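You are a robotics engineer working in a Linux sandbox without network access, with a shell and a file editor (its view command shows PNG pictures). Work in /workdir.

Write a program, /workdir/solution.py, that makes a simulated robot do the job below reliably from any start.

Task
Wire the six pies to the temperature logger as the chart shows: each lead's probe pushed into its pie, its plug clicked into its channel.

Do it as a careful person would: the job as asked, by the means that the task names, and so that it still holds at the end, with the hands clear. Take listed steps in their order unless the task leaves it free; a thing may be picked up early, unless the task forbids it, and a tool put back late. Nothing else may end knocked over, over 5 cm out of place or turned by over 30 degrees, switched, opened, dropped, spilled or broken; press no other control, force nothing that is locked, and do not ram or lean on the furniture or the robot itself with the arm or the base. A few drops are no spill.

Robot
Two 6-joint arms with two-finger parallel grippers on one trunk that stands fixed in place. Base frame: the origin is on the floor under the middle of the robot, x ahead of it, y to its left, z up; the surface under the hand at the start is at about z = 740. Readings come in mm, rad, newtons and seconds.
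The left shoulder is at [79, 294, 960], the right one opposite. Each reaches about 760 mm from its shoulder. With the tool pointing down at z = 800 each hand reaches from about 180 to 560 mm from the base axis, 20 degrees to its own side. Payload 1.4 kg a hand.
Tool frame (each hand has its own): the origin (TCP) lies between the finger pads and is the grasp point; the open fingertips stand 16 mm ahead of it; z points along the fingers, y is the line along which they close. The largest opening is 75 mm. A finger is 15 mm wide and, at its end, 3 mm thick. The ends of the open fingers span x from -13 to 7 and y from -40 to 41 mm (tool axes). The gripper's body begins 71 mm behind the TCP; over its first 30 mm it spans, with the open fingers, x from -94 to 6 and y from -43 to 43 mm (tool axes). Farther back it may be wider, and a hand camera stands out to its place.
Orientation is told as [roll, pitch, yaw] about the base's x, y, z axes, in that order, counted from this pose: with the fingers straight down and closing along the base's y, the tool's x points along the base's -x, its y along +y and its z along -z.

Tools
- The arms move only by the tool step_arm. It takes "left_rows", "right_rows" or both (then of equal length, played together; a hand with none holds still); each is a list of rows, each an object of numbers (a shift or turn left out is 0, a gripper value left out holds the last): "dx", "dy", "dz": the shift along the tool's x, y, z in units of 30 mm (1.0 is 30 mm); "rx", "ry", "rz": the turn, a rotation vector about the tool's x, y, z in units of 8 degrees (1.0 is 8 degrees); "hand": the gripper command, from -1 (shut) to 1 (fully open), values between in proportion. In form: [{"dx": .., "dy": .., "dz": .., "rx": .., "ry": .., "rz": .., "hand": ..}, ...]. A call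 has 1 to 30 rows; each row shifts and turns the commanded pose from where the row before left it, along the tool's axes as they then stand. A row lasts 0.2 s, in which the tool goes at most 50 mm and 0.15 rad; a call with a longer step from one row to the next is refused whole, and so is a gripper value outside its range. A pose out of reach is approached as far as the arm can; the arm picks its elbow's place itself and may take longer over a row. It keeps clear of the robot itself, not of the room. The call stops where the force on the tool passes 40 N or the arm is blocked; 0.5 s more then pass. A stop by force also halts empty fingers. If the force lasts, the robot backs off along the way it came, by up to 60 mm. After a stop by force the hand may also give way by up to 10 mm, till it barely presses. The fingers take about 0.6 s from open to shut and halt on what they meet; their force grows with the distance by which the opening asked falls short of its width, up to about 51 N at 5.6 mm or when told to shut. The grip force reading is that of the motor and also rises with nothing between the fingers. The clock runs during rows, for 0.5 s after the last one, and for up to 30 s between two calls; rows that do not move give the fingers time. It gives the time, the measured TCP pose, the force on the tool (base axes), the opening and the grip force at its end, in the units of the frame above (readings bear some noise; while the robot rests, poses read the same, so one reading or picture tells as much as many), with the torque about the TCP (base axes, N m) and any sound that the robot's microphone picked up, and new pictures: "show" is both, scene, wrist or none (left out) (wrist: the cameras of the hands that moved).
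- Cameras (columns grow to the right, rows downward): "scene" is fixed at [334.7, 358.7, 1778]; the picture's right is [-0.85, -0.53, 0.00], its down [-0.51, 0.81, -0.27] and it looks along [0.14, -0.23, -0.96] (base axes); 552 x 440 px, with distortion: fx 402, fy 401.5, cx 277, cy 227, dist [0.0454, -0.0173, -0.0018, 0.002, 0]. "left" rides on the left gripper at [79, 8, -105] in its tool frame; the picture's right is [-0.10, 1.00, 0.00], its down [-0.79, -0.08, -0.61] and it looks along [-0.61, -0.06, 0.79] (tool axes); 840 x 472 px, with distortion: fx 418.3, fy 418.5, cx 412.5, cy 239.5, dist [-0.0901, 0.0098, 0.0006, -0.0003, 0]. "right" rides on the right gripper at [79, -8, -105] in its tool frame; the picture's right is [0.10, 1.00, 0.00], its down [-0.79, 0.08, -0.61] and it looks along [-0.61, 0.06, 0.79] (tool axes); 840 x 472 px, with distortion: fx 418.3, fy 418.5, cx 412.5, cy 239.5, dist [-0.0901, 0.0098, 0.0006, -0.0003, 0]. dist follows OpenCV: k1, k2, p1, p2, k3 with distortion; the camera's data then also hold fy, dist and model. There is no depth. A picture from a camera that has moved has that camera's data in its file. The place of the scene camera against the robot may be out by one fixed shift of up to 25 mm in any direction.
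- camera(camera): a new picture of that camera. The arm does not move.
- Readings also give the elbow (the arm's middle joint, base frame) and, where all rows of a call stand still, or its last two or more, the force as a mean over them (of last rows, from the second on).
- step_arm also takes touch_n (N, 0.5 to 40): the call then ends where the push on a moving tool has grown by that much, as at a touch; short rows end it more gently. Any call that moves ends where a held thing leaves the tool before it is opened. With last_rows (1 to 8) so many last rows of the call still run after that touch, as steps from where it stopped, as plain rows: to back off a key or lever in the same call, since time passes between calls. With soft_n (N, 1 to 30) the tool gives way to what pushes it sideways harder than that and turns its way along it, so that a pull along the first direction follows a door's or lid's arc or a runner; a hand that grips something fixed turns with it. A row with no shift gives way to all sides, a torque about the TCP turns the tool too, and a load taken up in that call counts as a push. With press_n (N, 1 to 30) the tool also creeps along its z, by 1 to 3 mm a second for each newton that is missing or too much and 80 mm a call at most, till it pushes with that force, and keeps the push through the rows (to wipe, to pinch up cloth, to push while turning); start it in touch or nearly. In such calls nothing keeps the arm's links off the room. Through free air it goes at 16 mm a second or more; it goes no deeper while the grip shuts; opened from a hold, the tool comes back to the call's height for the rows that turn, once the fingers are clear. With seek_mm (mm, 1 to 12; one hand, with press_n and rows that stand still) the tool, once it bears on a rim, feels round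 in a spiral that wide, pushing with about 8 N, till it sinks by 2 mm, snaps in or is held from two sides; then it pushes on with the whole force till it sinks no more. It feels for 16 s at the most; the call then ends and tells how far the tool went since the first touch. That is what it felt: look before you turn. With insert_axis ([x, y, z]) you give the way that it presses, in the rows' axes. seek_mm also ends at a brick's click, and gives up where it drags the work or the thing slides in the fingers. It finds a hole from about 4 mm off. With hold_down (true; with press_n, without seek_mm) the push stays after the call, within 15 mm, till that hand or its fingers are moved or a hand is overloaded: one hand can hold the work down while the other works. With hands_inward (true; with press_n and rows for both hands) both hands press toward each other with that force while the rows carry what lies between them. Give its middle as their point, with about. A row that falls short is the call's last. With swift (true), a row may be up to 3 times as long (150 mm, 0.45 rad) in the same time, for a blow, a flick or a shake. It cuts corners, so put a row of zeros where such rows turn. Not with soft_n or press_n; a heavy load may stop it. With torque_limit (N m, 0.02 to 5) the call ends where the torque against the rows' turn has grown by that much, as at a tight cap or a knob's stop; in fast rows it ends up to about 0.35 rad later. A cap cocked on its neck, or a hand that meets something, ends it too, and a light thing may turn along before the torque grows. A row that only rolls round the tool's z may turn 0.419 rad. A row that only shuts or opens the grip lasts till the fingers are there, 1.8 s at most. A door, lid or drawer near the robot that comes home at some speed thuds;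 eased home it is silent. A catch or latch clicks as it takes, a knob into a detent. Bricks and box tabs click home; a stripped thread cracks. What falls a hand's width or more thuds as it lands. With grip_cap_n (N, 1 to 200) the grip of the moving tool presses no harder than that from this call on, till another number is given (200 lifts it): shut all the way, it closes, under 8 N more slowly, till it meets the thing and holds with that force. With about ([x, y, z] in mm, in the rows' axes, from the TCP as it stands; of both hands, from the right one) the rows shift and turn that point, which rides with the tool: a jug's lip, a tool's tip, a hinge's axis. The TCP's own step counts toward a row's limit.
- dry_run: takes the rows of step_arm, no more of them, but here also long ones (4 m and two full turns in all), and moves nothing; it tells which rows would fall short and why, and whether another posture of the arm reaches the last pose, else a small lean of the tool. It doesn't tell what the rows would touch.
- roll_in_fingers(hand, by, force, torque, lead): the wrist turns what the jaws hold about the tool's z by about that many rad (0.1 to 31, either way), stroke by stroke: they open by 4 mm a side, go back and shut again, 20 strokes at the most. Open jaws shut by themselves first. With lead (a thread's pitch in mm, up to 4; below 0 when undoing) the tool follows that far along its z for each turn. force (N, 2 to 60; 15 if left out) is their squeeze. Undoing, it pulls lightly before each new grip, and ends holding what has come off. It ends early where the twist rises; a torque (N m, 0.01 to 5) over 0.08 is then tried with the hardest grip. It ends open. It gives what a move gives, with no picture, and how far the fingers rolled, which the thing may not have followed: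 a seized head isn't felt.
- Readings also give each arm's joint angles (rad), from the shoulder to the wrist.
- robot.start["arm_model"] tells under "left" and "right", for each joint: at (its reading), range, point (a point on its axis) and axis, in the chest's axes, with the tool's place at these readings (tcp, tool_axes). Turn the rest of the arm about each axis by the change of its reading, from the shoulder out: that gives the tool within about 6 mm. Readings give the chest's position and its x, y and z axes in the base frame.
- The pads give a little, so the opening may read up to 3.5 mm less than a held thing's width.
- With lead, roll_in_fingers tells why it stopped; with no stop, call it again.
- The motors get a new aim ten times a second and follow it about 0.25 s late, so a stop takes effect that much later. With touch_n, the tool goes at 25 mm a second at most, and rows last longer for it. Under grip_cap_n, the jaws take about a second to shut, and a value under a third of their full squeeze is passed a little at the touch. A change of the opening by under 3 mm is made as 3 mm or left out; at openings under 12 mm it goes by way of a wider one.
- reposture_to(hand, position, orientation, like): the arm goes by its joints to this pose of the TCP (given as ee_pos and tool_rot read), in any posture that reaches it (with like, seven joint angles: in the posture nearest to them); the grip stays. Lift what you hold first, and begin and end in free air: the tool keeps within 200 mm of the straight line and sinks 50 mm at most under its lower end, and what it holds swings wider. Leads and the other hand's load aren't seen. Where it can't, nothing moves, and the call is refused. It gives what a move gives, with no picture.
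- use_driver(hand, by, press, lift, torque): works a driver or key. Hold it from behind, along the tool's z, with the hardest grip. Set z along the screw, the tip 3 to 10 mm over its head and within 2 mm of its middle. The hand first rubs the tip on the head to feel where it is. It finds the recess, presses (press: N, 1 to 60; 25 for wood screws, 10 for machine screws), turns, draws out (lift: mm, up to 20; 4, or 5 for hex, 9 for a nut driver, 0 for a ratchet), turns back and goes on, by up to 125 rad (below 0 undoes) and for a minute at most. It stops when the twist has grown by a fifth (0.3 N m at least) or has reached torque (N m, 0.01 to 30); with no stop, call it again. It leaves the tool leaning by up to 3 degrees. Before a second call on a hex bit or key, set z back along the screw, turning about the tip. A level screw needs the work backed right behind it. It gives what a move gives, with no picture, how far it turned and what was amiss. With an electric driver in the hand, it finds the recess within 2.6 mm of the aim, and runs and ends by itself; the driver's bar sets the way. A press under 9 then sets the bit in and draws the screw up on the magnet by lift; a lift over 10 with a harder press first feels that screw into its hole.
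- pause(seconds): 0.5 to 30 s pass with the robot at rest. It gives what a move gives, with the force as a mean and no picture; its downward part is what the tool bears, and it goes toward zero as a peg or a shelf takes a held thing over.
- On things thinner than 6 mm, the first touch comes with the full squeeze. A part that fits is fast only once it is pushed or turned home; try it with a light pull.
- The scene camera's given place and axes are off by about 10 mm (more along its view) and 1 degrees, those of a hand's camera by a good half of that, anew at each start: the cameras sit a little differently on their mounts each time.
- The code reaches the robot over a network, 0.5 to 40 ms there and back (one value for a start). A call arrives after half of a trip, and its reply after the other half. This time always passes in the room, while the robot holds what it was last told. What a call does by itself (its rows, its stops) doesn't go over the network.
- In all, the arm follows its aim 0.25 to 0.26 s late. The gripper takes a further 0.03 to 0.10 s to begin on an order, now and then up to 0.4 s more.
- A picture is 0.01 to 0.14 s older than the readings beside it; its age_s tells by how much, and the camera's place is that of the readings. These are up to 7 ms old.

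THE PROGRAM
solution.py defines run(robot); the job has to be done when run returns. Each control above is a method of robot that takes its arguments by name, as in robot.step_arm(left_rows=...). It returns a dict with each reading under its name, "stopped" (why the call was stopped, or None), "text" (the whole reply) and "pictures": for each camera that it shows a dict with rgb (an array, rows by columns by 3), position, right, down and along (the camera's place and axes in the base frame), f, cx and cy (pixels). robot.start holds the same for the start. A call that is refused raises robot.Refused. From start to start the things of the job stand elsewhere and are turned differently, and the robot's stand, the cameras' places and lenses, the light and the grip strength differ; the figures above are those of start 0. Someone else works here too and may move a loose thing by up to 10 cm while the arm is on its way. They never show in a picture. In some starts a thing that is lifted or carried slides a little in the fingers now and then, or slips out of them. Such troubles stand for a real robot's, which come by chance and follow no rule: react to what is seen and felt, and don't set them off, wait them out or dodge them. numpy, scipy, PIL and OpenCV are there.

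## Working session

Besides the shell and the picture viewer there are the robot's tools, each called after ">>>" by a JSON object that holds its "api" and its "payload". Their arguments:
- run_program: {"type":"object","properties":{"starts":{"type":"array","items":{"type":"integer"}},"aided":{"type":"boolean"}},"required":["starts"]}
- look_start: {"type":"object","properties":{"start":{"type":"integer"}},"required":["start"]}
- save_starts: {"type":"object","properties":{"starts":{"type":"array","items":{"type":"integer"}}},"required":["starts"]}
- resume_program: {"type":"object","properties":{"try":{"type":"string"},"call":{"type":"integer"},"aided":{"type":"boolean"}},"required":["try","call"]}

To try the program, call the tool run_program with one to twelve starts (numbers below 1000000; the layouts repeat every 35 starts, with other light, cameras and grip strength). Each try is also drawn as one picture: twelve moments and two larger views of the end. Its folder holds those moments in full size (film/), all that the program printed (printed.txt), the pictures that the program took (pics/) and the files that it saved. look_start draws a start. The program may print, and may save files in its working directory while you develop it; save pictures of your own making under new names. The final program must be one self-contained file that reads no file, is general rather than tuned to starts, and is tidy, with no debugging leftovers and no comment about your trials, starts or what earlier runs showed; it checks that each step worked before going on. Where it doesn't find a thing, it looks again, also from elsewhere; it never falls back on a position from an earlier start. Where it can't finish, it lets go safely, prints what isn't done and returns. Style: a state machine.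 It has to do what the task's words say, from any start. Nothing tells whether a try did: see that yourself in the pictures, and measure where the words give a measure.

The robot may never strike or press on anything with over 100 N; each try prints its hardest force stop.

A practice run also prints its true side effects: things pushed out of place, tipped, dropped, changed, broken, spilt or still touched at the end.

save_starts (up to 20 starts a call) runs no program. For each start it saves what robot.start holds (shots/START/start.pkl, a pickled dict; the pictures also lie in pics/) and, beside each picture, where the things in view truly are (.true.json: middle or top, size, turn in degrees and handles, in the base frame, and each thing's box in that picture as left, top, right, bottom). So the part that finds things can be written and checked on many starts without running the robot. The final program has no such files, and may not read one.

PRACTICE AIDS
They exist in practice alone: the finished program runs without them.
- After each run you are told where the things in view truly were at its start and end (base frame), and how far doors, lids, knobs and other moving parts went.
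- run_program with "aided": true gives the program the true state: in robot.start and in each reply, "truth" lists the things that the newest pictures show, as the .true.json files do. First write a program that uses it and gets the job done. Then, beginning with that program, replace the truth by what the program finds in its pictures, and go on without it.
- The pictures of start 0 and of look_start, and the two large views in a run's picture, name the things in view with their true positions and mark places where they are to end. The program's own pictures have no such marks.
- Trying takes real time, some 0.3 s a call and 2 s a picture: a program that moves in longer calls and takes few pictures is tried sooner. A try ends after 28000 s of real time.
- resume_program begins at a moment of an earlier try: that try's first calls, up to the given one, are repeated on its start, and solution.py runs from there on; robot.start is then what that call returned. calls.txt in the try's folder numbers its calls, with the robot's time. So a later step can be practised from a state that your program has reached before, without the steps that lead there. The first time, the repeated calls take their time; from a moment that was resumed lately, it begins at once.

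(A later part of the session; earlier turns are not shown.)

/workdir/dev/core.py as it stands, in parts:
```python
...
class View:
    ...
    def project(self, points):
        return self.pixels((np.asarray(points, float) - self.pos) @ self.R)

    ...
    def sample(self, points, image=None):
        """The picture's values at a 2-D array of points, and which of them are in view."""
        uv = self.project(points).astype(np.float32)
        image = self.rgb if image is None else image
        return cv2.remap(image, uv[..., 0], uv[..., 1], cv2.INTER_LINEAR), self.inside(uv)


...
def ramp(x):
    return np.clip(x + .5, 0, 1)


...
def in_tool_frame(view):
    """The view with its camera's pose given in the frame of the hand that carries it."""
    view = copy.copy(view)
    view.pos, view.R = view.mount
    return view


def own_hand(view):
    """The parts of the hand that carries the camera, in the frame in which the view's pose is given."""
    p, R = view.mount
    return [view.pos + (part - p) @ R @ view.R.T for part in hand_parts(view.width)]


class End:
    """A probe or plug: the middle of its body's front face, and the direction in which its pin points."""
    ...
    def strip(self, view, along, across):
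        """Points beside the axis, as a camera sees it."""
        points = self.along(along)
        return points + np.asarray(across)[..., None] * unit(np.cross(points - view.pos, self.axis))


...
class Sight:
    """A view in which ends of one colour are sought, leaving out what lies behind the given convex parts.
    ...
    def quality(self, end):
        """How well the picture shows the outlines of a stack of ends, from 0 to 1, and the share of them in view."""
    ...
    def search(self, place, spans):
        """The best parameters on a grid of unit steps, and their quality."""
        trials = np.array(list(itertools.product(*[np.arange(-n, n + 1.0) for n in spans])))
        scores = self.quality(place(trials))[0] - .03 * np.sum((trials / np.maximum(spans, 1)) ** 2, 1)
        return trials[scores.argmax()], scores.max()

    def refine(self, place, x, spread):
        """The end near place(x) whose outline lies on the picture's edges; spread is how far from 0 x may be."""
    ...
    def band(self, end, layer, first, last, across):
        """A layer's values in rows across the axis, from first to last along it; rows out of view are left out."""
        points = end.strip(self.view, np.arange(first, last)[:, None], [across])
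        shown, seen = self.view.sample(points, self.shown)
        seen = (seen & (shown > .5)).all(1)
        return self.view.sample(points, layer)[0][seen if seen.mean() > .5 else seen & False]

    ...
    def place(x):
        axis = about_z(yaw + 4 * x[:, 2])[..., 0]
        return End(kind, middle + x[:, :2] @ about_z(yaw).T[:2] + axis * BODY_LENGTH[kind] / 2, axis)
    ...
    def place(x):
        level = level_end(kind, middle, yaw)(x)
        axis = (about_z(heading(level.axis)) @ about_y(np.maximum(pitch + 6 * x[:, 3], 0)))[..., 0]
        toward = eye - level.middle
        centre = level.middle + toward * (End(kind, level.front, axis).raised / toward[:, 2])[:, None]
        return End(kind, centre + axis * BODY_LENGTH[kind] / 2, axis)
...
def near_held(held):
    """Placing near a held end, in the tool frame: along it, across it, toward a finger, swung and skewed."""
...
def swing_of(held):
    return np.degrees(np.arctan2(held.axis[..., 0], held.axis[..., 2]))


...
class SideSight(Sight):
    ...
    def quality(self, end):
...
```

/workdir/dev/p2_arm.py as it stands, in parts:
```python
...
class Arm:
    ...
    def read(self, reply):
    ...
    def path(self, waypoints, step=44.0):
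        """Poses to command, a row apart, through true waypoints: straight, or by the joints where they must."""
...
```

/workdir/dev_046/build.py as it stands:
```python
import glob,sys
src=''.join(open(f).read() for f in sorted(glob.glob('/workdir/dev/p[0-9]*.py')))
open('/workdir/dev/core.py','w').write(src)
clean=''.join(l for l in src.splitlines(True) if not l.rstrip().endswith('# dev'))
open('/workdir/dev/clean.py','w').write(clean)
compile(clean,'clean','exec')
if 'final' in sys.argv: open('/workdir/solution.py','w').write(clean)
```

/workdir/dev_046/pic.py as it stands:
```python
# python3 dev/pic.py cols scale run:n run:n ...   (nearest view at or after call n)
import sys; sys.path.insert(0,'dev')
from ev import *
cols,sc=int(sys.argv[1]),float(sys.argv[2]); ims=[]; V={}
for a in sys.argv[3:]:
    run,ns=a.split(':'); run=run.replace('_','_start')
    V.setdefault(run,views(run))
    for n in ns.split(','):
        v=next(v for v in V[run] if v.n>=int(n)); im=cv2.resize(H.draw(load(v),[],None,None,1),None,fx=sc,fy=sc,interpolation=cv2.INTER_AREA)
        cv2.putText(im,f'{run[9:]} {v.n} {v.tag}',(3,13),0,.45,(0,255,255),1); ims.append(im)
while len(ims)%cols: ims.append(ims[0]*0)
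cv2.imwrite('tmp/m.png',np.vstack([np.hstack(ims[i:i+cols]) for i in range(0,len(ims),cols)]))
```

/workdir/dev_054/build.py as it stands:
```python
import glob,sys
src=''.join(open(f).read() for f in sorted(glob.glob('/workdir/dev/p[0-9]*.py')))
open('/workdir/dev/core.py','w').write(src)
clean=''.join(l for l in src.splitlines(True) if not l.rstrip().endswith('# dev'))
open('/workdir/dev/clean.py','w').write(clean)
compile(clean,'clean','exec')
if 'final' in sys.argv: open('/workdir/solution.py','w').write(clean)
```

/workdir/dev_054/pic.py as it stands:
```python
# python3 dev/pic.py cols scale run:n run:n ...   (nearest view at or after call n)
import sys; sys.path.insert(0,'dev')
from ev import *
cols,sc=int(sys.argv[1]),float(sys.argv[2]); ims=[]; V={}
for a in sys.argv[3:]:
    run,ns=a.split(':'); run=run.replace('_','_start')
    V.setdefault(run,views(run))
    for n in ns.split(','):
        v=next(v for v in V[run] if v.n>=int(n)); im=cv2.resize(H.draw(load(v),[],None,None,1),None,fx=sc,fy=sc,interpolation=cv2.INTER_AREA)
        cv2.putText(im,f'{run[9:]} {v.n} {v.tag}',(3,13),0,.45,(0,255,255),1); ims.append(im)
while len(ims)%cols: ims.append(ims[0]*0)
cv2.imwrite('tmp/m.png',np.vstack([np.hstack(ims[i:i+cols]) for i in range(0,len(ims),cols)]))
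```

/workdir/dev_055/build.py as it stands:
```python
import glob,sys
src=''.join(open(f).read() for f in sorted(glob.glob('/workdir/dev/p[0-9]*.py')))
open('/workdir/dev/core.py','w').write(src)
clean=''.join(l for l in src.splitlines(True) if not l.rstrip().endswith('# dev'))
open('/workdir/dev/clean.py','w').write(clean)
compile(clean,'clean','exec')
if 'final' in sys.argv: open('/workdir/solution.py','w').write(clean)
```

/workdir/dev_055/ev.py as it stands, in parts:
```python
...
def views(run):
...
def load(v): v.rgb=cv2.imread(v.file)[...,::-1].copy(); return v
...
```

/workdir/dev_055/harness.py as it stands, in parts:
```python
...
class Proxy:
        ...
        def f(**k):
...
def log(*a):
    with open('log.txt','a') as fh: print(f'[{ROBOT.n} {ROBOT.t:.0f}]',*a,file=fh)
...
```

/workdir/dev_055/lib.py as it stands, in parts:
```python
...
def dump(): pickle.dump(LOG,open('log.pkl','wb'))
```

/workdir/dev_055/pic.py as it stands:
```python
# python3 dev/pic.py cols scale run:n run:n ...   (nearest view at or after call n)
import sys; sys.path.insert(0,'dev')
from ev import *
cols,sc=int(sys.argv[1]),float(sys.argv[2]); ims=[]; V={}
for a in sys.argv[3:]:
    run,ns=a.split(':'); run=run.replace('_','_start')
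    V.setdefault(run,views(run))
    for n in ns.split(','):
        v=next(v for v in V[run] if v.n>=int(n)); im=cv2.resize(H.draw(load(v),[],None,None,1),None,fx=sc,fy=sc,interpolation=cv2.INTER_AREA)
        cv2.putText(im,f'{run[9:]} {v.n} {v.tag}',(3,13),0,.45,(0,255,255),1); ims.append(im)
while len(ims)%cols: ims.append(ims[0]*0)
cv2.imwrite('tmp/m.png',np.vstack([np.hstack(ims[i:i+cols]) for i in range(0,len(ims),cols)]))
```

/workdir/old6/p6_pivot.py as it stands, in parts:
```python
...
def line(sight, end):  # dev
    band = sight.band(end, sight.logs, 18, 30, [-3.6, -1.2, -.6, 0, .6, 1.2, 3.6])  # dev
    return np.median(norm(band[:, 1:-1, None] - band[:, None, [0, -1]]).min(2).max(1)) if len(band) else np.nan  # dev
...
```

View /workdir/tmp/m.png

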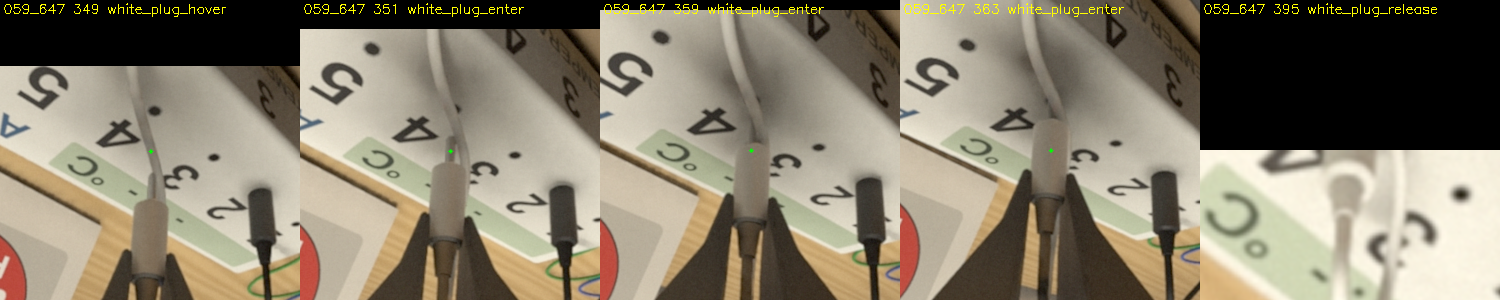

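```bash
cd /workdir; python3 - <<'E'
import sys; sys.path.insert(0,'dev')
from ev import *
vs=views('059_start647'); print([(v.n,v.tag) for v in vs if v.tag in('inspect',) or 'plug' in v.tag and v.tag.endswith(('hover','release'))])
E
python3 dev/pic.py 2 .9 059_647:349,395
```

```text
[(183, 'black_plug_hover'), (223, 'black_plug_release'), (349, 'white_plug_hover'), (395, 'white_plug_release'), (435, 'purple_plug_hover'), (475, 'purple_plug_release'), (598, 'green_plug_hover'), (634, 'green_plug_release'), (851, 'blue_plug_hover'), (895, 'blue_plug_release'), (1016, 'red_plug_hover'), (1052, 'red_plug_release')]
```

View /workdir/tmp/m.png

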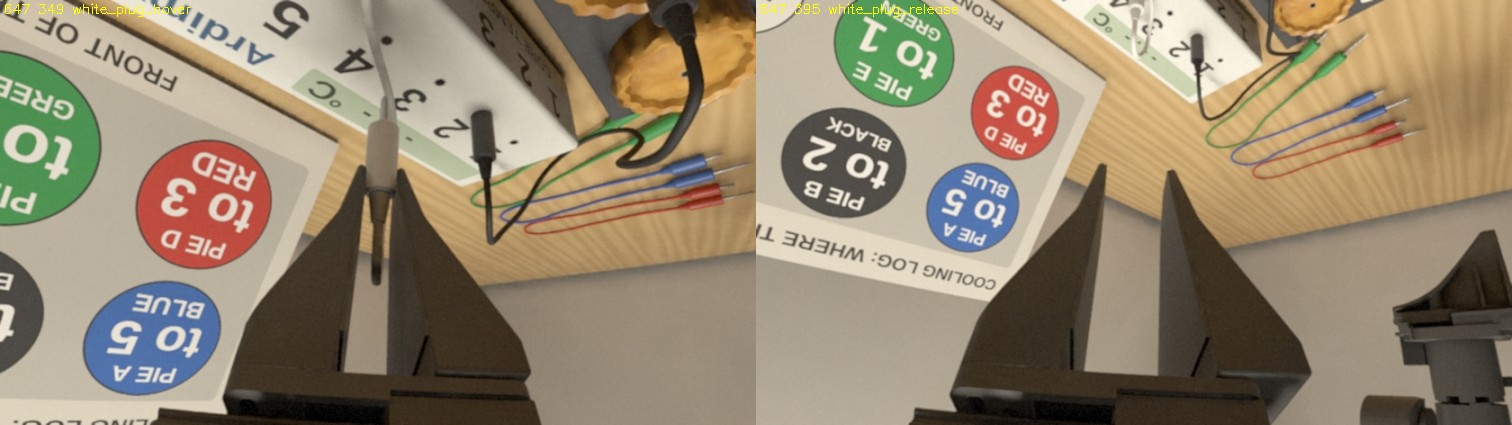

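```bash
cd /workdir; grep -n "PIE_Z\b.*=\|PIE_GRID =\|SOCKET_ROW =\|SEEMS_FARTHER =" dev/p*.py | head; python3 dev/build.py; cat > dev/t84.py <<'E'
# swing slips seen in the touch views
import sys; sys.path.insert(0,'dev')
from ev import *
H.log=lambda *a:0; H.draw=lambda *a,**k:0
def go(run):
    vs=views(run); out=[]
    for ck in sorted(glob.glob(f'runs/{run}/ck/*_enter.pkl'),key=lambda f:int(f.split('/')[-1].split('_')[0])):
        n=int(ck.split('/')[-1].split('_')[0]); tag=ck.split('/')[-1].split('_',1)[1][:-4]
        job=pickle.load(open(ck,'rb')); held=job.held; colour=job.task.colour
        for v in [v for v in vs if v.n>n]:
            if v.tag!=tag: break
            load(v); w=in_tool_frame(v); s=Sight(w,colour,own_hand(w)); e0=End(held.kind,held.front+held.seeming,held.axis); place=near_held(e0)
            q0=s.quality(place(np.zeros((1,5))))[0][0]
            a=s.refine(place,s.search(place,(4,2,1,0,1))[0],np.array((4,2.5,2,.7,2)))
            b=s.refine(place,s.search(place,(3,0,1,4,1))[0],np.array((4,.7,2,3,2)))
            d=lambda e:(v_along(w,e.tip,e0))
            crop=H_crop(w,e0)
            out.append((run,v.n,colour,held.kind,held.quality,q0,a.quality,d(a),b.quality,d(b),swing_of(b)-swing_of(e0),crop))
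            del v.rgb
    return out
def v_along(w,p,e):
    a,b=w.project(e.tip),w.project(e.tip+e.axis); return (w.project(p)-a)@(b-a)/((b-a)@(b-a))
def H_crop(w,e):
    pts=e.strip(w,np.arange(-42,46,.5)[:,None],[np.arange(-9,9.1,.5)])
    return w.sample(pts,w.rgb.astype(np.float32))[0].astype(np.uint8)
if __name__=='__main__':
    from multiprocessing import Pool
    rows=sum(Pool(2).map(go,[r[5:] for a in sys.argv[1:] for r in sorted(glob.glob(f'runs/{a}*'))]),[])
    pickle.dump(rows,open('tmp/t84.pkl','wb')); print(len(rows))
E
time python3 dev/t84.py 059 055; python3 - <<'E'
import pickle,numpy as np
rows=pickle.load(open('/workdir/tmp/t84.pkl','rb'))
for k in('plug','probe'):
  for c in('black','white','purple','green','blue','red'):
    r=np.array([x[4:11] for x in rows if x[3]==k and x[2]==c and x[0].startswith('055')])
    print(k,c,len(r),'a tip',np.percentile(r[:,3],[2,16,50,84,98]).round(1),'b tip',np.percentile(r[:,5],[2,16,50,84,98]).round(1),'gain b',np.percentile(r[:,4]-r[:,1],[50,84,98]).round(2))
for x in rows:
    if x[8]-x[5]>.06 and abs(x[9])>2: print(x[0],x[1],x[2],x[3],np.round(x[4:11],2))
E
```

```text
dev/p1_geom.py:13:PIE_Z = 791.6                    # height of the pies' holes
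dev/p1_geom.py:16:PIE_GRID = PIE_PITCH * np.array([[x, y, 0] for x in (.5, -.5) for y in (1, 0, -1)])   # A..F
dev/p1_geom.py:17:SOCKET_ROW = SOCKET_PITCH * np.array([[0, 2.5 - i, 0] for i in range(6)])             # 1..6
dev/p1_geom.py:266:    z = PIE_Z if kind == "pie" else SOCKET_Z
dev/p4_survey.py:82:        arm.move(viewpoint(arm, np.array([x, y, PIE_Z]), 320, 0, 0, ahead=3))
dev/p5_pick.py:9:SEEMS_FARTHER = 2.0                              # by how much blur makes a held end look too far from the camera
935
plug black 36 a tip [-1.1 -0.4  0.3  0.6  1.5] b tip [-2.1 -0.7  0.4  1.1  1.7] gain b [0.01 0.02 0.03]
plug white 46 a tip [-1.5 -1.1 -0.6  0.2  4.1] b tip [-2.7 -1.9 -0.1  0.3  2. ] gain b [0.01 0.04 0.08]
plug purple 36 a tip [-1.3 -0.8 -0.1  0.4  0.7] b tip [-2.  -1.1  0.   0.6  1. ] gain b [-0.    0.01  0.07]
plug green 36 a tip [-1.2 -1.  -0.   0.5  0.8] b tip [-1.7 -1.1 -0.2  0.7  1.1] gain b [0.   0.01 0.05]
plug blue 37 a tip [-1.5 -0.9 -0.1  0.7  1.1] b tip [-3.6 -1.7 -0.6  0.8  1.4] gain b [0.03 0.15 0.26]
plug red 37 a tip [-3.2 -1.3 -0.1  1.1  2.3] b tip [-4.8 -1.8 -0.4  1.1  2.1] gain b [0.01 0.1  0.15]
probe black 39 a tip [-1.8  0.2  0.9  1.4  2.2] b tip [-1.6  0.1  0.8  1.3  5.6] gain b [0.01 0.02 0.06]
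probe white 40 a tip [-2.1 -0.4  1.   2.4  4.7] b tip [-1.8 -0.4  1.2  3.   5.2] gain b [0.   0.03 0.05]
probe purple 42 a tip [-2.2 -1.   0.5  1.4  2.8] b tip [-3.9 -1.9 -0.3  1.2  3. ] gain b [0.01 0.03 0.07]
probe green 36 a tip [-2.3 -0.8  0.2  1.   2.8] b tip [-3.4 -1.7 -0.1  0.4  1.6] gain b [0.   0.04 0.06]
probe blue 37 a tip [-2.1 -0.9 -0.1  0.6  2. ] b tip [-5.3 -2.8 -0.3  0.1  0.6] gain b [0.01 0.03 0.08]
probe red 36 a tip [-2.8 -1.2 -0.2  0.4  1.2] b tip [-4.3 -4.  -1.7  0.2  2.4] gain b [0.03 0.08 0.09]
059_start632 518 purple probe [ 0.48  0.33  0.43 -0.67  0.41 -2.08 -0.61]
059_start632 955 red probe [ 0.69  0.62  0.73 -3.93  0.74 -3.94 -5.37]
059_start632 1047 red plug [  0.61   0.51   0.52  -1.12   0.63  -4.87 -15.17]
059_start635 1019 red plug [ 0.77  0.51  0.6  -1.97  0.62 -4.49 -8.37]
059_start638 240 black plug [ 0.82  0.72  0.77 -1.99  0.78 -2.76 -5.35]
059_start638 248 black plug [ 0.82  0.66  0.75 -2.4   0.75 -2.67 -4.81]
059_start638 554 purple probe [0.67 0.5  0.63 4.95 0.66 8.8  8.54]
059_start638 558 purple probe [0.67 0.5  0.7  2.43 0.7  4.16 2.61]
059_start638 562 purple probe [0.67 0.5  0.64 5.04 0.66 9.16 9.11]
059_start638 566 purple probe [0.67 0.48 0.7  2.66 0.7  4.27 2.51]
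059_start638 572 purple probe [0.67 0.49 0.67 4.24 0.72 4.45 1.89]
059_start638 885 blue plug [ 0.77  0.63  0.75 -0.43  0.73 -2.01 -6.89]
059_start639 815 blue plug [ 0.57  0.51  0.64  0.14  0.67 -2.   -5.96]
059_start639 823 blue plug [ 0.57  0.47  0.78 -0.7   0.77 -2.64 -7.31]
059_start639 827 blue plug [ 0.57  0.51  0.8  -1.13  0.79 -2.51 -7.  ]
059_start640 166 black probe [0.8  0.64 0.68 3.77 0.71 7.96 9.27]
059_start640 182 black probe [0.8  0.64 0.74 2.98 0.76 6.78 7.95]
059_start640 192 black probe [0.8  0.7  0.75 2.99 0.79 7.45 8.82]
059_start640 210 black probe [0.8  0.7  0.77 4.02 0.79 8.5  9.72]
059_start640 230 black probe [ 0.8   0.73  0.81  2.6   0.82  9.48 13.38]
059_start640 238 black probe [ 0.8   0.74  0.81  2.64  0.82  8.93 12.29]
059_start640 242 black probe [ 0.8   0.71  0.78  3.95  0.79  9.09 11.39]
059_start640 248 black probe [0.8  0.74 0.82 2.77 0.81 6.5  8.34]
059_start640 252 black probe [ 0.8   0.7   0.77  3.77  0.79  8.97 11.36]
059_start640 768 purple probe [0.68 0.49 0.52 1.67 0.57 5.5  5.79]
059_start640 772 purple probe [0.68 0.48 0.53 1.63 0.57 4.7  4.96]
059_start640 864 purple probe [ 0.68  0.56  0.6   4.59  0.65  9.23 10.7 ]
059_start640 872 purple probe [0.68 0.56 0.65 3.63 0.66 8.21 9.29]
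059_start640 942 purple probe [0.67 0.21 0.34 2.47 0.35 5.49 5.11]
059_start644 887 blue plug [ 0.59  0.36  0.42  0.78  0.44 -2.2  -5.08]
059_start645 551 purple probe [ 0.62  0.63  0.6   2.03  0.72 -3.71 -5.78]
059_start645 563 purple probe [ 0.62  0.64  0.53  1.72  0.72 -4.1  -6.42]
059_start646 289 white probe [0.53 0.38 0.45 2.78 0.45 2.94 3.31]
059_start647 437 purple plug [ 0.63  0.48  0.59 -0.81  0.58 -2.49 -5.93]
059_start647 445 purple plug [ 0.63  0.46  0.59 -1.4   0.58 -2.28 -5.3 ]
059_start647 449 purple plug [ 0.63  0.47  0.58 -0.9   0.59 -2.19 -5.05]
059_start647 513 purple probe [ 0.58  0.54  0.6  -0.87  0.6  -3.39 -3.12]
059_start647 521 purple probe [ 0.58  0.52  0.62 -0.02  0.61 -3.63 -3.3 ]
059_start647 865 blue plug [ 0.69  0.65  0.68  0.02  0.74 -2.01 -5.75]
059_start647 1018 red plug [ 0.82  0.67  0.64  1.54  0.78 -4.9  -9.81]
055_start595 446 purple plug [ 0.57  0.4   0.49 -0.79  0.49 -2.03 -6.77]
055_start595 747 blue probe [ 0.68  0.61  0.6  -1.68  0.68 -5.2  -7.47]
055_start598 847 blue plug [ 0.69  0.5   0.72 -0.94  0.76 -2.97 -8.52]
055_start598 852 blue plug [ 0.69  0.52  0.77 -1.    0.78 -2.77 -7.78]
055_start598 918 red probe [ 0.72  0.75  0.78 -0.22  0.81 -3.99 -5.41]
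055_start598 927 red probe [ 0.72  0.73  0.74 -0.48  0.81 -3.98 -5.91]
055_start599 882 blue plug [  0.62   0.45   0.47   0.3    0.61  -3.76 -11.36]
055_start599 887 blue plug [ 0.62  0.48  0.57 -1.78  0.58 -2.88 -8.56]
055_start601 1042 red probe [ 0.73  0.6   0.64  0.25  0.69 -4.26 -6.98]
055_start606 338 white plug [0.5  0.41 0.51 4.03 0.5  4.84 5.05]
055_start606 541 purple probe [ 0.59  0.47  0.54 -3.15  0.55 -3.68 -5.88]
055_start606 688 green probe [ 0.73  0.76  0.82 -2.18  0.84 -2.84 -4.48]
055_start606 920 red probe [ 0.63  0.74  0.87  0.31  0.83 -2.61 -3.5 ]
055_start608 731 blue probe [ 0.69  0.67  0.75  0.4   0.75 -4.37 -5.49]
055_start614 116 black probe [0.75 0.7  0.73 1.14 0.78 5.54 4.07]
055_start614 1028 red plug [ 0.73  0.64  0.78 -2.01  0.77 -2.5  -4.53]
055_start617 540 purple probe [ 0.65  0.53  0.63 -1.99  0.63 -2.12 -1.73]
055_start617 865 blue plug [ 0.66  0.51  0.51 -0.59  0.65 -3.52 -8.67]
055_start617 933 red probe [ 0.72  0.74  0.85 -0.29  0.85 -3.49 -4.74]
055_start617 937 red probe [ 0.72  0.74  0.82 -0.24  0.83 -4.19 -5.71]
055_start617 1019 red plug [  0.77   0.53   0.51   1.06   0.64  -9.23 -10.6 ]
055_start623 991 red plug [ 0.59  0.67  0.8  -1.28  0.86 -3.09 -6.22]
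055_start623 996 red plug [ 0.59  0.68  0.83 -1.35  0.82 -2.73 -5.28]
055_start626 880 blue plug [ 0.69  0.49  0.74 -1.34  0.73 -2.42 -8.99]
055_start627 987 red plug [ 0.81  0.49  0.63 -3.04  0.61 -3.01 -0.44]
real	0m39.172s
user	1m6.972s
sys	0m2.011s
```

```bash
cd /workdir; python3 - <<'E'
import pickle,numpy as np,cv2
rows=pickle.load(open('/workdir/tmp/t84.pkl','rb'))
sel=[x for x in rows if x[3]=='probe' and (x[0].endswith('640') and x[1]<190 or x[8]-x[5]>.05 and abs(x[9])>3 and not x[0].endswith('640'))][:40]
ims=[]
for x in sel:
    im=cv2.resize((255*(x[-1][...,::-1]/255.)**.7).astype(np.uint8),None,fx=2,fy=2,interpolation=cv2.INTER_CUBIC)
    Y=lambda s:int((s+42)*4)
    for s in(-33.6,0,32): cv2.line(im,(0,Y(s)),(10,Y(s)),(0,255,255),1)
    cv2.line(im,(62,Y(32+x[9])),(74,Y(32+x[9])),(0,255,0),2)
    cv2.putText(im,f'{x[0][-3:]} {x[1]}',(0,10),0,.38,(0,255,255),1); ims.append(im)
ims+= [ims[0]*0]*(40-len(ims))
cv2.imwrite('tmp/m.png',np.vstack([np.hstack(ims[:20]),np.hstack(ims[20:])]))
E
```

```text
(no output)
```

View /workdir/tmp/m.png

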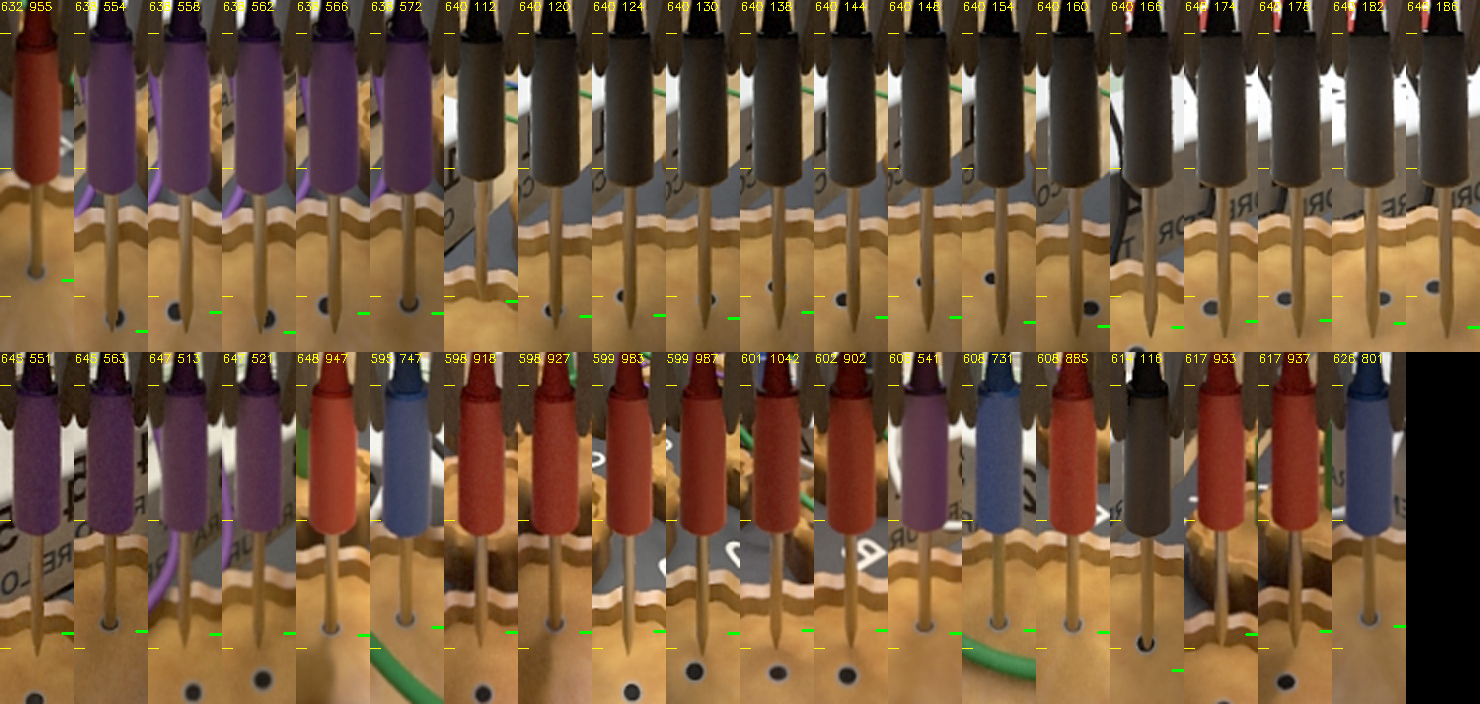

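```bash
cd /workdir; grep -n "def swung" -A6 dev/p*.py; grep -n "def swing_of" -A4 dev/p*.py; cat > dev/t85.py <<'E'
import pickle,numpy as np,cv2,sys
sys.path.insert(0,'dev')
from core import ramp,norm
rows=[x for x in pickle.load(open('/workdir/tmp/t84.pkl','rb')) if x[3]=='probe']
def measure(crop):
    im=cv2.GaussianBlur(crop.astype(np.float32),(0,0),.6); logs=np.log(im+15)
    s=np.arange(-42,46,.5); band=logs[(s>=26)][::2]   # rows 26..45
    g=band.mean(-1); warm=band[...,0]-band[...,2]
    c=18
    best=None
    out=[]
    for off in range(-4,5):
        m=g[:,c+off]; l=g[:,c+off-5]; r=g[:,c+off+5]
        con=np.minimum(l,r)-m
        ok=warm[:,c+off-2:c+off+3].min(1)>.55*np.median(warm)
        p=ramp((con-.09)/.08)*ok
        out.append(np.cumsum(p-.5))
    out=np.array(out); k=np.unravel_index(out.argmax(),out.shape)
    return 26+k[1]+1-32
res=[(measure(x[-1]),x) for x in rows]
print(np.unique([r for r,x in res if x[0][:3]=='055'],return_counts=True)); print([(x[0][-3:],x[1],r) for r,x in res if x[0][-3:] in('640',)])
sel=[(r,x) for r,x in res if r>=3 and not x[0].endswith('640')][:40]
ims=[]
for r,x in sel:
    im=cv2.resize((255*(x[-1][...,::-1]/255.)**.7).astype(np.uint8),None,fx=2,fy=2,interpolation=cv2.INTER_CUBIC)[140:]
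    Y=lambda s:int((s+42)*4)-140
    for s in(-33.6,0,32): cv2.line(im,(0,Y(s)),(10,Y(s)),(0,255,255),1)
    cv2.line(im,(62,Y(32+r)),(74,Y(32+r)),(0,255,0),2)
    cv2.putText(im,f'{x[0][-3:]} {x[1]}',(0,10),0,.38,(0,255,255),1); ims.append(im)
ims+= [ims[0]*0]*(40-len(ims))
cv2.imwrite('tmp/m.png',np.vstack([np.hstack(ims[:20]),np.hstack(ims[20:])]))
E
python3 dev/t85.py | sed 's/np.int64//g'
```

```text
dev/p6_pivot.py:17:def swung(held, swing):
dev/p6_pivot.py-18-    axis = about_y(swing) @ UP
dev/p6_pivot.py-19-    return End(held.kind, held.grip + GRIP_TO_FRONT[held.kind] * axis, axis)
dev/p6_pivot.py-20-
dev/p6_pivot.py-21-
dev/p6_pivot.py-22-def pusher_pose(holder, meeting, held, swing, lead=0.0, back=0.0):
dev/p6_pivot.py-23-    """Pose of the other hand whose fingers hold the pin at a swing; lead is added along its push."""
dev/p6_pivot.py:13:def swing_of(held):
dev/p6_pivot.py-14-    return np.degrees(np.arctan2(held.axis[..., 0], held.axis[..., 2]))
dev/p6_pivot.py-15-
dev/p6_pivot.py-16-
dev/p6_pivot.py-17-def swung(held, swing):
(array([-5, -4, -3, -2, -1,  0,  1,  2,  3,  4,  5]), array([23, 15, 15, 19, 18, 36, 40, 39, 18,  5,  2]))
[('640', 112, (-2)), ('640', 120, (9)), ('640', 124, (10)), ('640', 130, (9)), ('640', 138, (9)), ('640', 144, (10)), ('640', 148, (9)), ('640', 154, (11)), ('640', 160, (11)), ('640', 166, (11)), ('640', 174, (9)), ('640', 178, (11)), ('640', 182, (11)), ('640', 186, (11)), ('640', 192, (12)), ('640', 198, (12)), ('640', 204, (13)), ('640', 210, (14)), ('640', 218, (9)), ('640', 226, (7)), ('640', 230, (10)), ('640', 234, (11)), ('640', 238, (11)), ('640', 242, (2)), ('640', 248, (7)), ('640', 252, (9)), ('640', 256, (5)), ('640', 322, (-4)), ('640', 330, (2)), ('640', 334, (-1)), ('640', 469, (1)), ('640', 477, (-3)), ('640',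 481, (-4)), ('640', 708, (-1)), ('640', 716, (5)), ('640', 720, (8)), ('640', 726, (8)), ('640', 732, (9)), ('640', 738, (9)), ('640', 742, (9)), ('640', 748, (10)), ('640', 754, (10)), ('640', 760, (8)), ('640', 768, (10)), ('640', 772, (9)), ('640', 780, (10)), ('640', 784, (10)), ('640', 788, (10)), ('640', 794, (9)), ('640', 800, (10)), ('640', 806, (10)), ('640', 812, (9)), ('640', 820, (13)), ('640', 824, (11)), ('640', 832, (13)), ('640', 840, (14)), ('640', 848, (14)), ('640', 856, (14)), ('640', 864, (0)), ('640', 872, (0)), ('640', 934, (-5)), ('640', 942, (6)), ('640', 1094, (1)), ('640', 1102, (2)), ('640', 1106, (-4)), ('640', 1174, (2)), ('640', 1182, (2)), ('640', 1186, (-2)), ('640', 1329, (0)), ('640', 1337, (1)), ('640', 1341, (0))]
```

View /workdir/tmp/m.png

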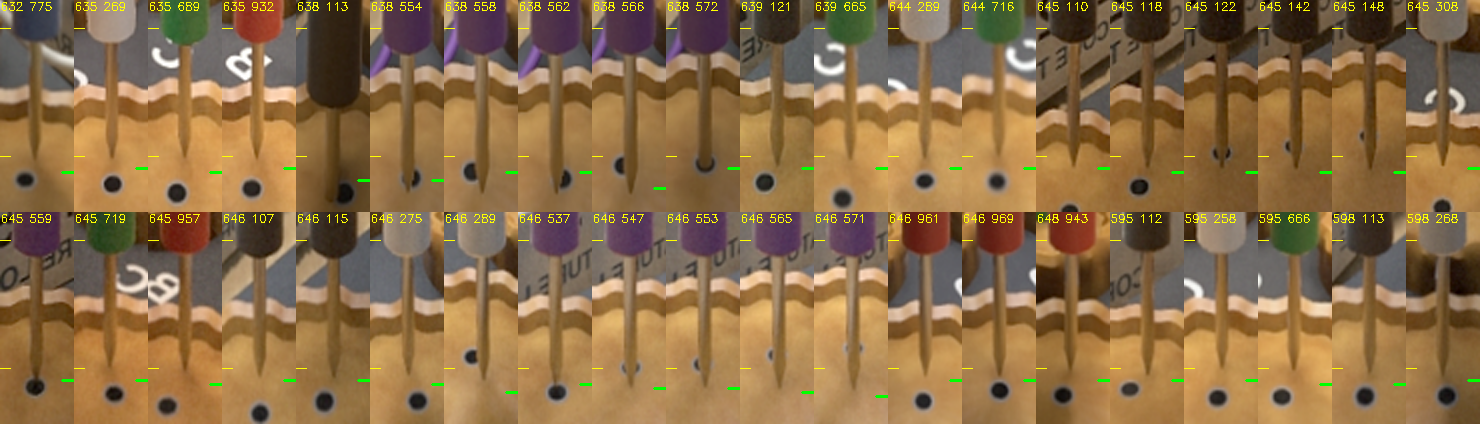

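```bash
cd /workdir; python3 - <<'E'
import glob,re,numpy as np
np.set_printoptions(precision=1,suppress=True,linewidth=200)
for r in sorted(glob.glob('runs/059*')):
    t=open(r+'/log.txt').read()
    z=[float(m.split()[2]) for m in re.findall(r'brushed \[([^\]]*)\]',t)]
    d=[float(m) for m in re.findall(r'brush (\S+) room',t)]
    print(r[-3:],np.array(z[:14]),np.array(d[:14]))
for r in sorted(glob.glob('runs/055*')):
    t=open(r+'/log.txt').read()
    print(r[-3:],np.array([float(m) for m in re.findall(r'brush (\S+)',t)]),np.array([float(m) for m in re.findall(r'touch 0 miss (\S+)',t)]))
E
```

```text
631 [ 0.3 -3.5  0.1 -0.6 -0.4  1.3 -1.5  0.4 -1.8  0.1 -2.4 -1.2] [-0.1  0.1 -0.  -0.   0.5 -0.7  2.8 -0.1  1.7  3.6  4.6 -0.4]
632 [ 1.  -1.9  1.2  0.6 -0.5 -0.5 -1.8 -1.2  0.1  0.2 -1.5 -0.8] [ 0.1  0.6 -2.3  1.9  1.1 -0.7  3.   0.  -1.3 -0.1 -0.3 -2.8]
635 [-1.9 -2.4  0.4 -0.8 -2.4 -1.5 -1.4 -1.5  1.5  3.7 -0.5 -0.8] [-0.2  0.9 -0.4  0.9  2.6  6.6 -0.2 -1.1  0.4  0.4 -0.8  2.5]
638 [-7.  -3.2  0.1 -0.8 -1.7 -1.6 -0.1 -0.6 -1.6 -0.1 -2.1 -1.2] [ 4.7  1.3 -0.7  0.3  3.2  3.8 -0.2  0.6 -1.4 -0.1  1.   3.9]
639 [-3.6 -3.6  3.3 -3.  -3.2  0.2 -0.5 -1.3 -1.5 -0.1  0.1 -1.4] [-0.3  6.4  1.2 -0.1  0.6 -0.3  3.9 -0.1 -0.6 -0.6  0.6  4.3]
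640 [-2.6 -3.4 -4.4  1.8  0.7 -0.7 -3.4 -1.5  0.9  1.4 -0.6 -1.3 -0.8 -0.7] [ 1.9  0.1  3.7 -0.4  2.7  4.6  0.5  3.2  4.6  0.4  1.5  7.  -0.1 -1.2]
642 [] []
644 [-1.4 -3.5  1.4 -1.2 -3.2  1.5  0.1 -0.4 -0.5 -0.9 -0.9  0.8] [-0.3  0.7 -0.7  0.4  0.7 -0.   2.8  5.2 -1.6  3.   2.7  4.4]
645 [ 0.8 -1.5 -1.  -2.9 -1.5 -2.7 -0.2 -0.4 -1.2  2.1 -3.1 -1. ] [-0.4  0.7  5.2  0.2 -0.3 -0.7  2.5  4.3  0.  -0.  -0.2  0.5]
646 [ 0.1 -3.4 -0.2 -1.5 -3.4 -0.2 -0.2 -0.3 -1.7  1.3 -0.9 -0.4] [-1.4 -1.2 -1.5 -1.1 -0.3  3.6  0.4  1.9  1.9  5.2  2.   0.1]
647 [-0.4 -1.1  0.2 -0.7 -0.1  0.   0.5 -1.3 -1.3  0.3 -1.3  0.2] [-0.7  4.4 -1.2  0.   0.  -0.4 -1.1 -0.8 -1.   3.   4.3 -0.1]
648 [-0.5 -1.8  0.2 -2.1 -2.9  1.   1.1  0.  -1.7  0.8 -0.9  0.3] [ 1.7 -0.2  1.1  4.2  3.2 -0.1  0.3  0.6 -0.8  0.7 -0.3 -0.5]
595 [0. 0. 0. 3. 0. 0. 0. 0. 0. 0. 0. 0.] [-6.7 -3.8 -7.4 -2.3 -5.7 -7.9 -7.1 -8.1 -7.7  0.4 -7.9 -6.9]
598 [0. 0. 0. 0. 0. 0. 0. 0. 0. 0. 0. 0.] [-6.3 -7.4 -6.6 -8.2 -8.  -8.4 -7.3 -7.6 -7.1 -6.  -8.5 -5.7]
599 [0. 0. 0. 0. 0. 0. 0. 0. 0. 0. 0. 0.] [-6.8 -7.  -5.4 -6.5 -7.5 -4.7 -5.7 -7.1 -9.4 -8.3 -6.3 -5.4]
601 [0.  0.  0.  0.  0.  0.  0.  2.5 0.  0.  0.  0. ] [-7.6 -4.  -6.4 -4.3 -7.9 -6.9 -4.8 -2.  -9.3 -6.3 -6.2 -6.6]
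602 [0.  1.7 0.  0.  0.  0.  0.  0.  0.  0.  0.  0. ] [-5.8  2.3 -7.4 -8.9 -7.7 -6.3 -6.9 -6.6 -9.9 -3.9 -6.9 -5.8]
606 [0.  0.  0.  3.9 0.  0.  0.  0.  0.  0.  0.  0. ] [-5.7 -6.6 -7.8  0.7 -7.1 -7.8 -5.1 -7.9 -7.1 -8.3 -7.2 -6.7]
608 [0. 0. 0. 0. 0. 0. 0. 0. 0. 0. 0. 0.] [-8.  -8.2 -5.9 -3.8 -6.8 -6.5 -8.2 -3.8 -6.1 -8.  -5.4 -6.4]
614 [0. 0. 0. 0. 0. 0. 0. 0. 0. 0. 0. 0.] [-4.1 -7.1 -5.  -5.3 -6.9 -5.7 -6.1 -6.9 -8.  -4.  -5.3 -9.9]
617 [0.  0.  0.  0.  0.  0.  0.  0.  0.  1.6 0.  0. ] [-7.2 -3.6 -4.7 -8.1 -6.3 -6.7 -7.9 -3.7 -8.  -2.7 -9.7 -3.9]
623 [0. 0. 0. 0. 0. 0. 0. 0. 0. 0. 0. 0.] [-8.1 -7.2 -7.6 -7.4 -9.2 -9.  -3.9 -5.3 -8.  -5.3 -5.4 -3.3]
626 [0. 0. 0. 0. 0. 0. 0. 0. 0. 0. 0. 0.] [ -8.2  -5.3  -8.3  -7.5  -5.   -8.9  -7.2  -6.2  -8.7 -10.   -6.3  -7.4]
627 [0.  1.5 0.  0.  0.  0.  0.  0.  0.  2.1 0.  0. ] [-7.1 -2.4 -6.3 -4.9 -6.4 -6.5 -3.3 -6.3 -7.6 -2.  -3.9 -5.2]
```

```bash
cd /workdir; ls -d runs/05[678]*; for r in runs/05[678]*; do echo $r; head -3 $r/calls.txt | cut -c1-200; grep -m1 STATE $r/log.txt; grep "brush\|touch" $r/log.txt | cut -c1-150; done; cat tmp/stub_resume.py; cat tmp/stub_full.py
```

```text
runs/056_start606
runs/057_start592
runs/058_start532
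runs/056_start606
1 2.0 s step_arm
2 2.7 s step_arm
3 2.8 s camera
runs/057_start592
1 1.8 s step_arm
2 2.5 s step_arm
3 2.6 s camera
[712 653] STATE blue_probe_enter cpu1
[717 658] brush 0.9 room 0.48
[718 662] brushed [-2.4 -1.6 -1.7] [-3.4  2.5 -0.5]
[722 666] touch 0 miss -6.3 -1.9 seen True depth 0.9 by reading [-5.4  0.1  0.9] [-0.6 -0.1  3.7]
[726 670] touch 1 miss 1.7 0.4 seen True depth 1.6 by reading [ 0.5 -0.5  1.6] [ 4.4 -3.   1. ]
runs/058_start532
1 2.0 s step_arm
2 2.9 s step_arm
3 3.0 s camera
[599 602] STATE white_plug_enter cpu1
[604 608] brush -3.3 room 0.16
[605 612] brushed [-1.   0.1 -1.9] [4.1 2.2 0.5]
[609 616] touch 0 miss -12.0 -2.6 seen True depth -2.9 by reading [-8.6 -3.9 -2.9] [-3.5 -4.1  4.5]
[613 620] touch 1 miss 7.1 -0.3 seen True depth 4.9 by reading [1.8 0.3 4.9] [-2.7 -1.8  4.9]
import sys,os,glob,re; sys.path.insert(0,'/workdir/dev')
from core import *
import harness as H
RUN,TAG='05[45]','*_enter'
H.STOP=lambda job: job.state in ('choose',) or sum(t.failures for t in job.tasks)>=F0+2
def run(robot):
    global F0
    st=re.search(r'start(\d+)',os.getcwd())[1]
    best=min(glob.glob(f'/workdir/runs/{RUN}_start{st}/ck/{TAG}.pkl'),key=lambda f:abs(H.pickle.load(open(f,'rb')).rig.robot.t-robot.start['t']))
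    job=H.upgrade(H.load(best.split('runs/')[1],robot)); F0=sum(t.failures for t in job.tasks)
    job.run()
import sys; sys.path.insert(0,'/workdir/dev')
from core import *
import harness as H
H.STOP=lambda job: job.state=='choose' and (sum(t.failures for t in job.tasks)>=5 or H.ROBOT.t>1300)
```

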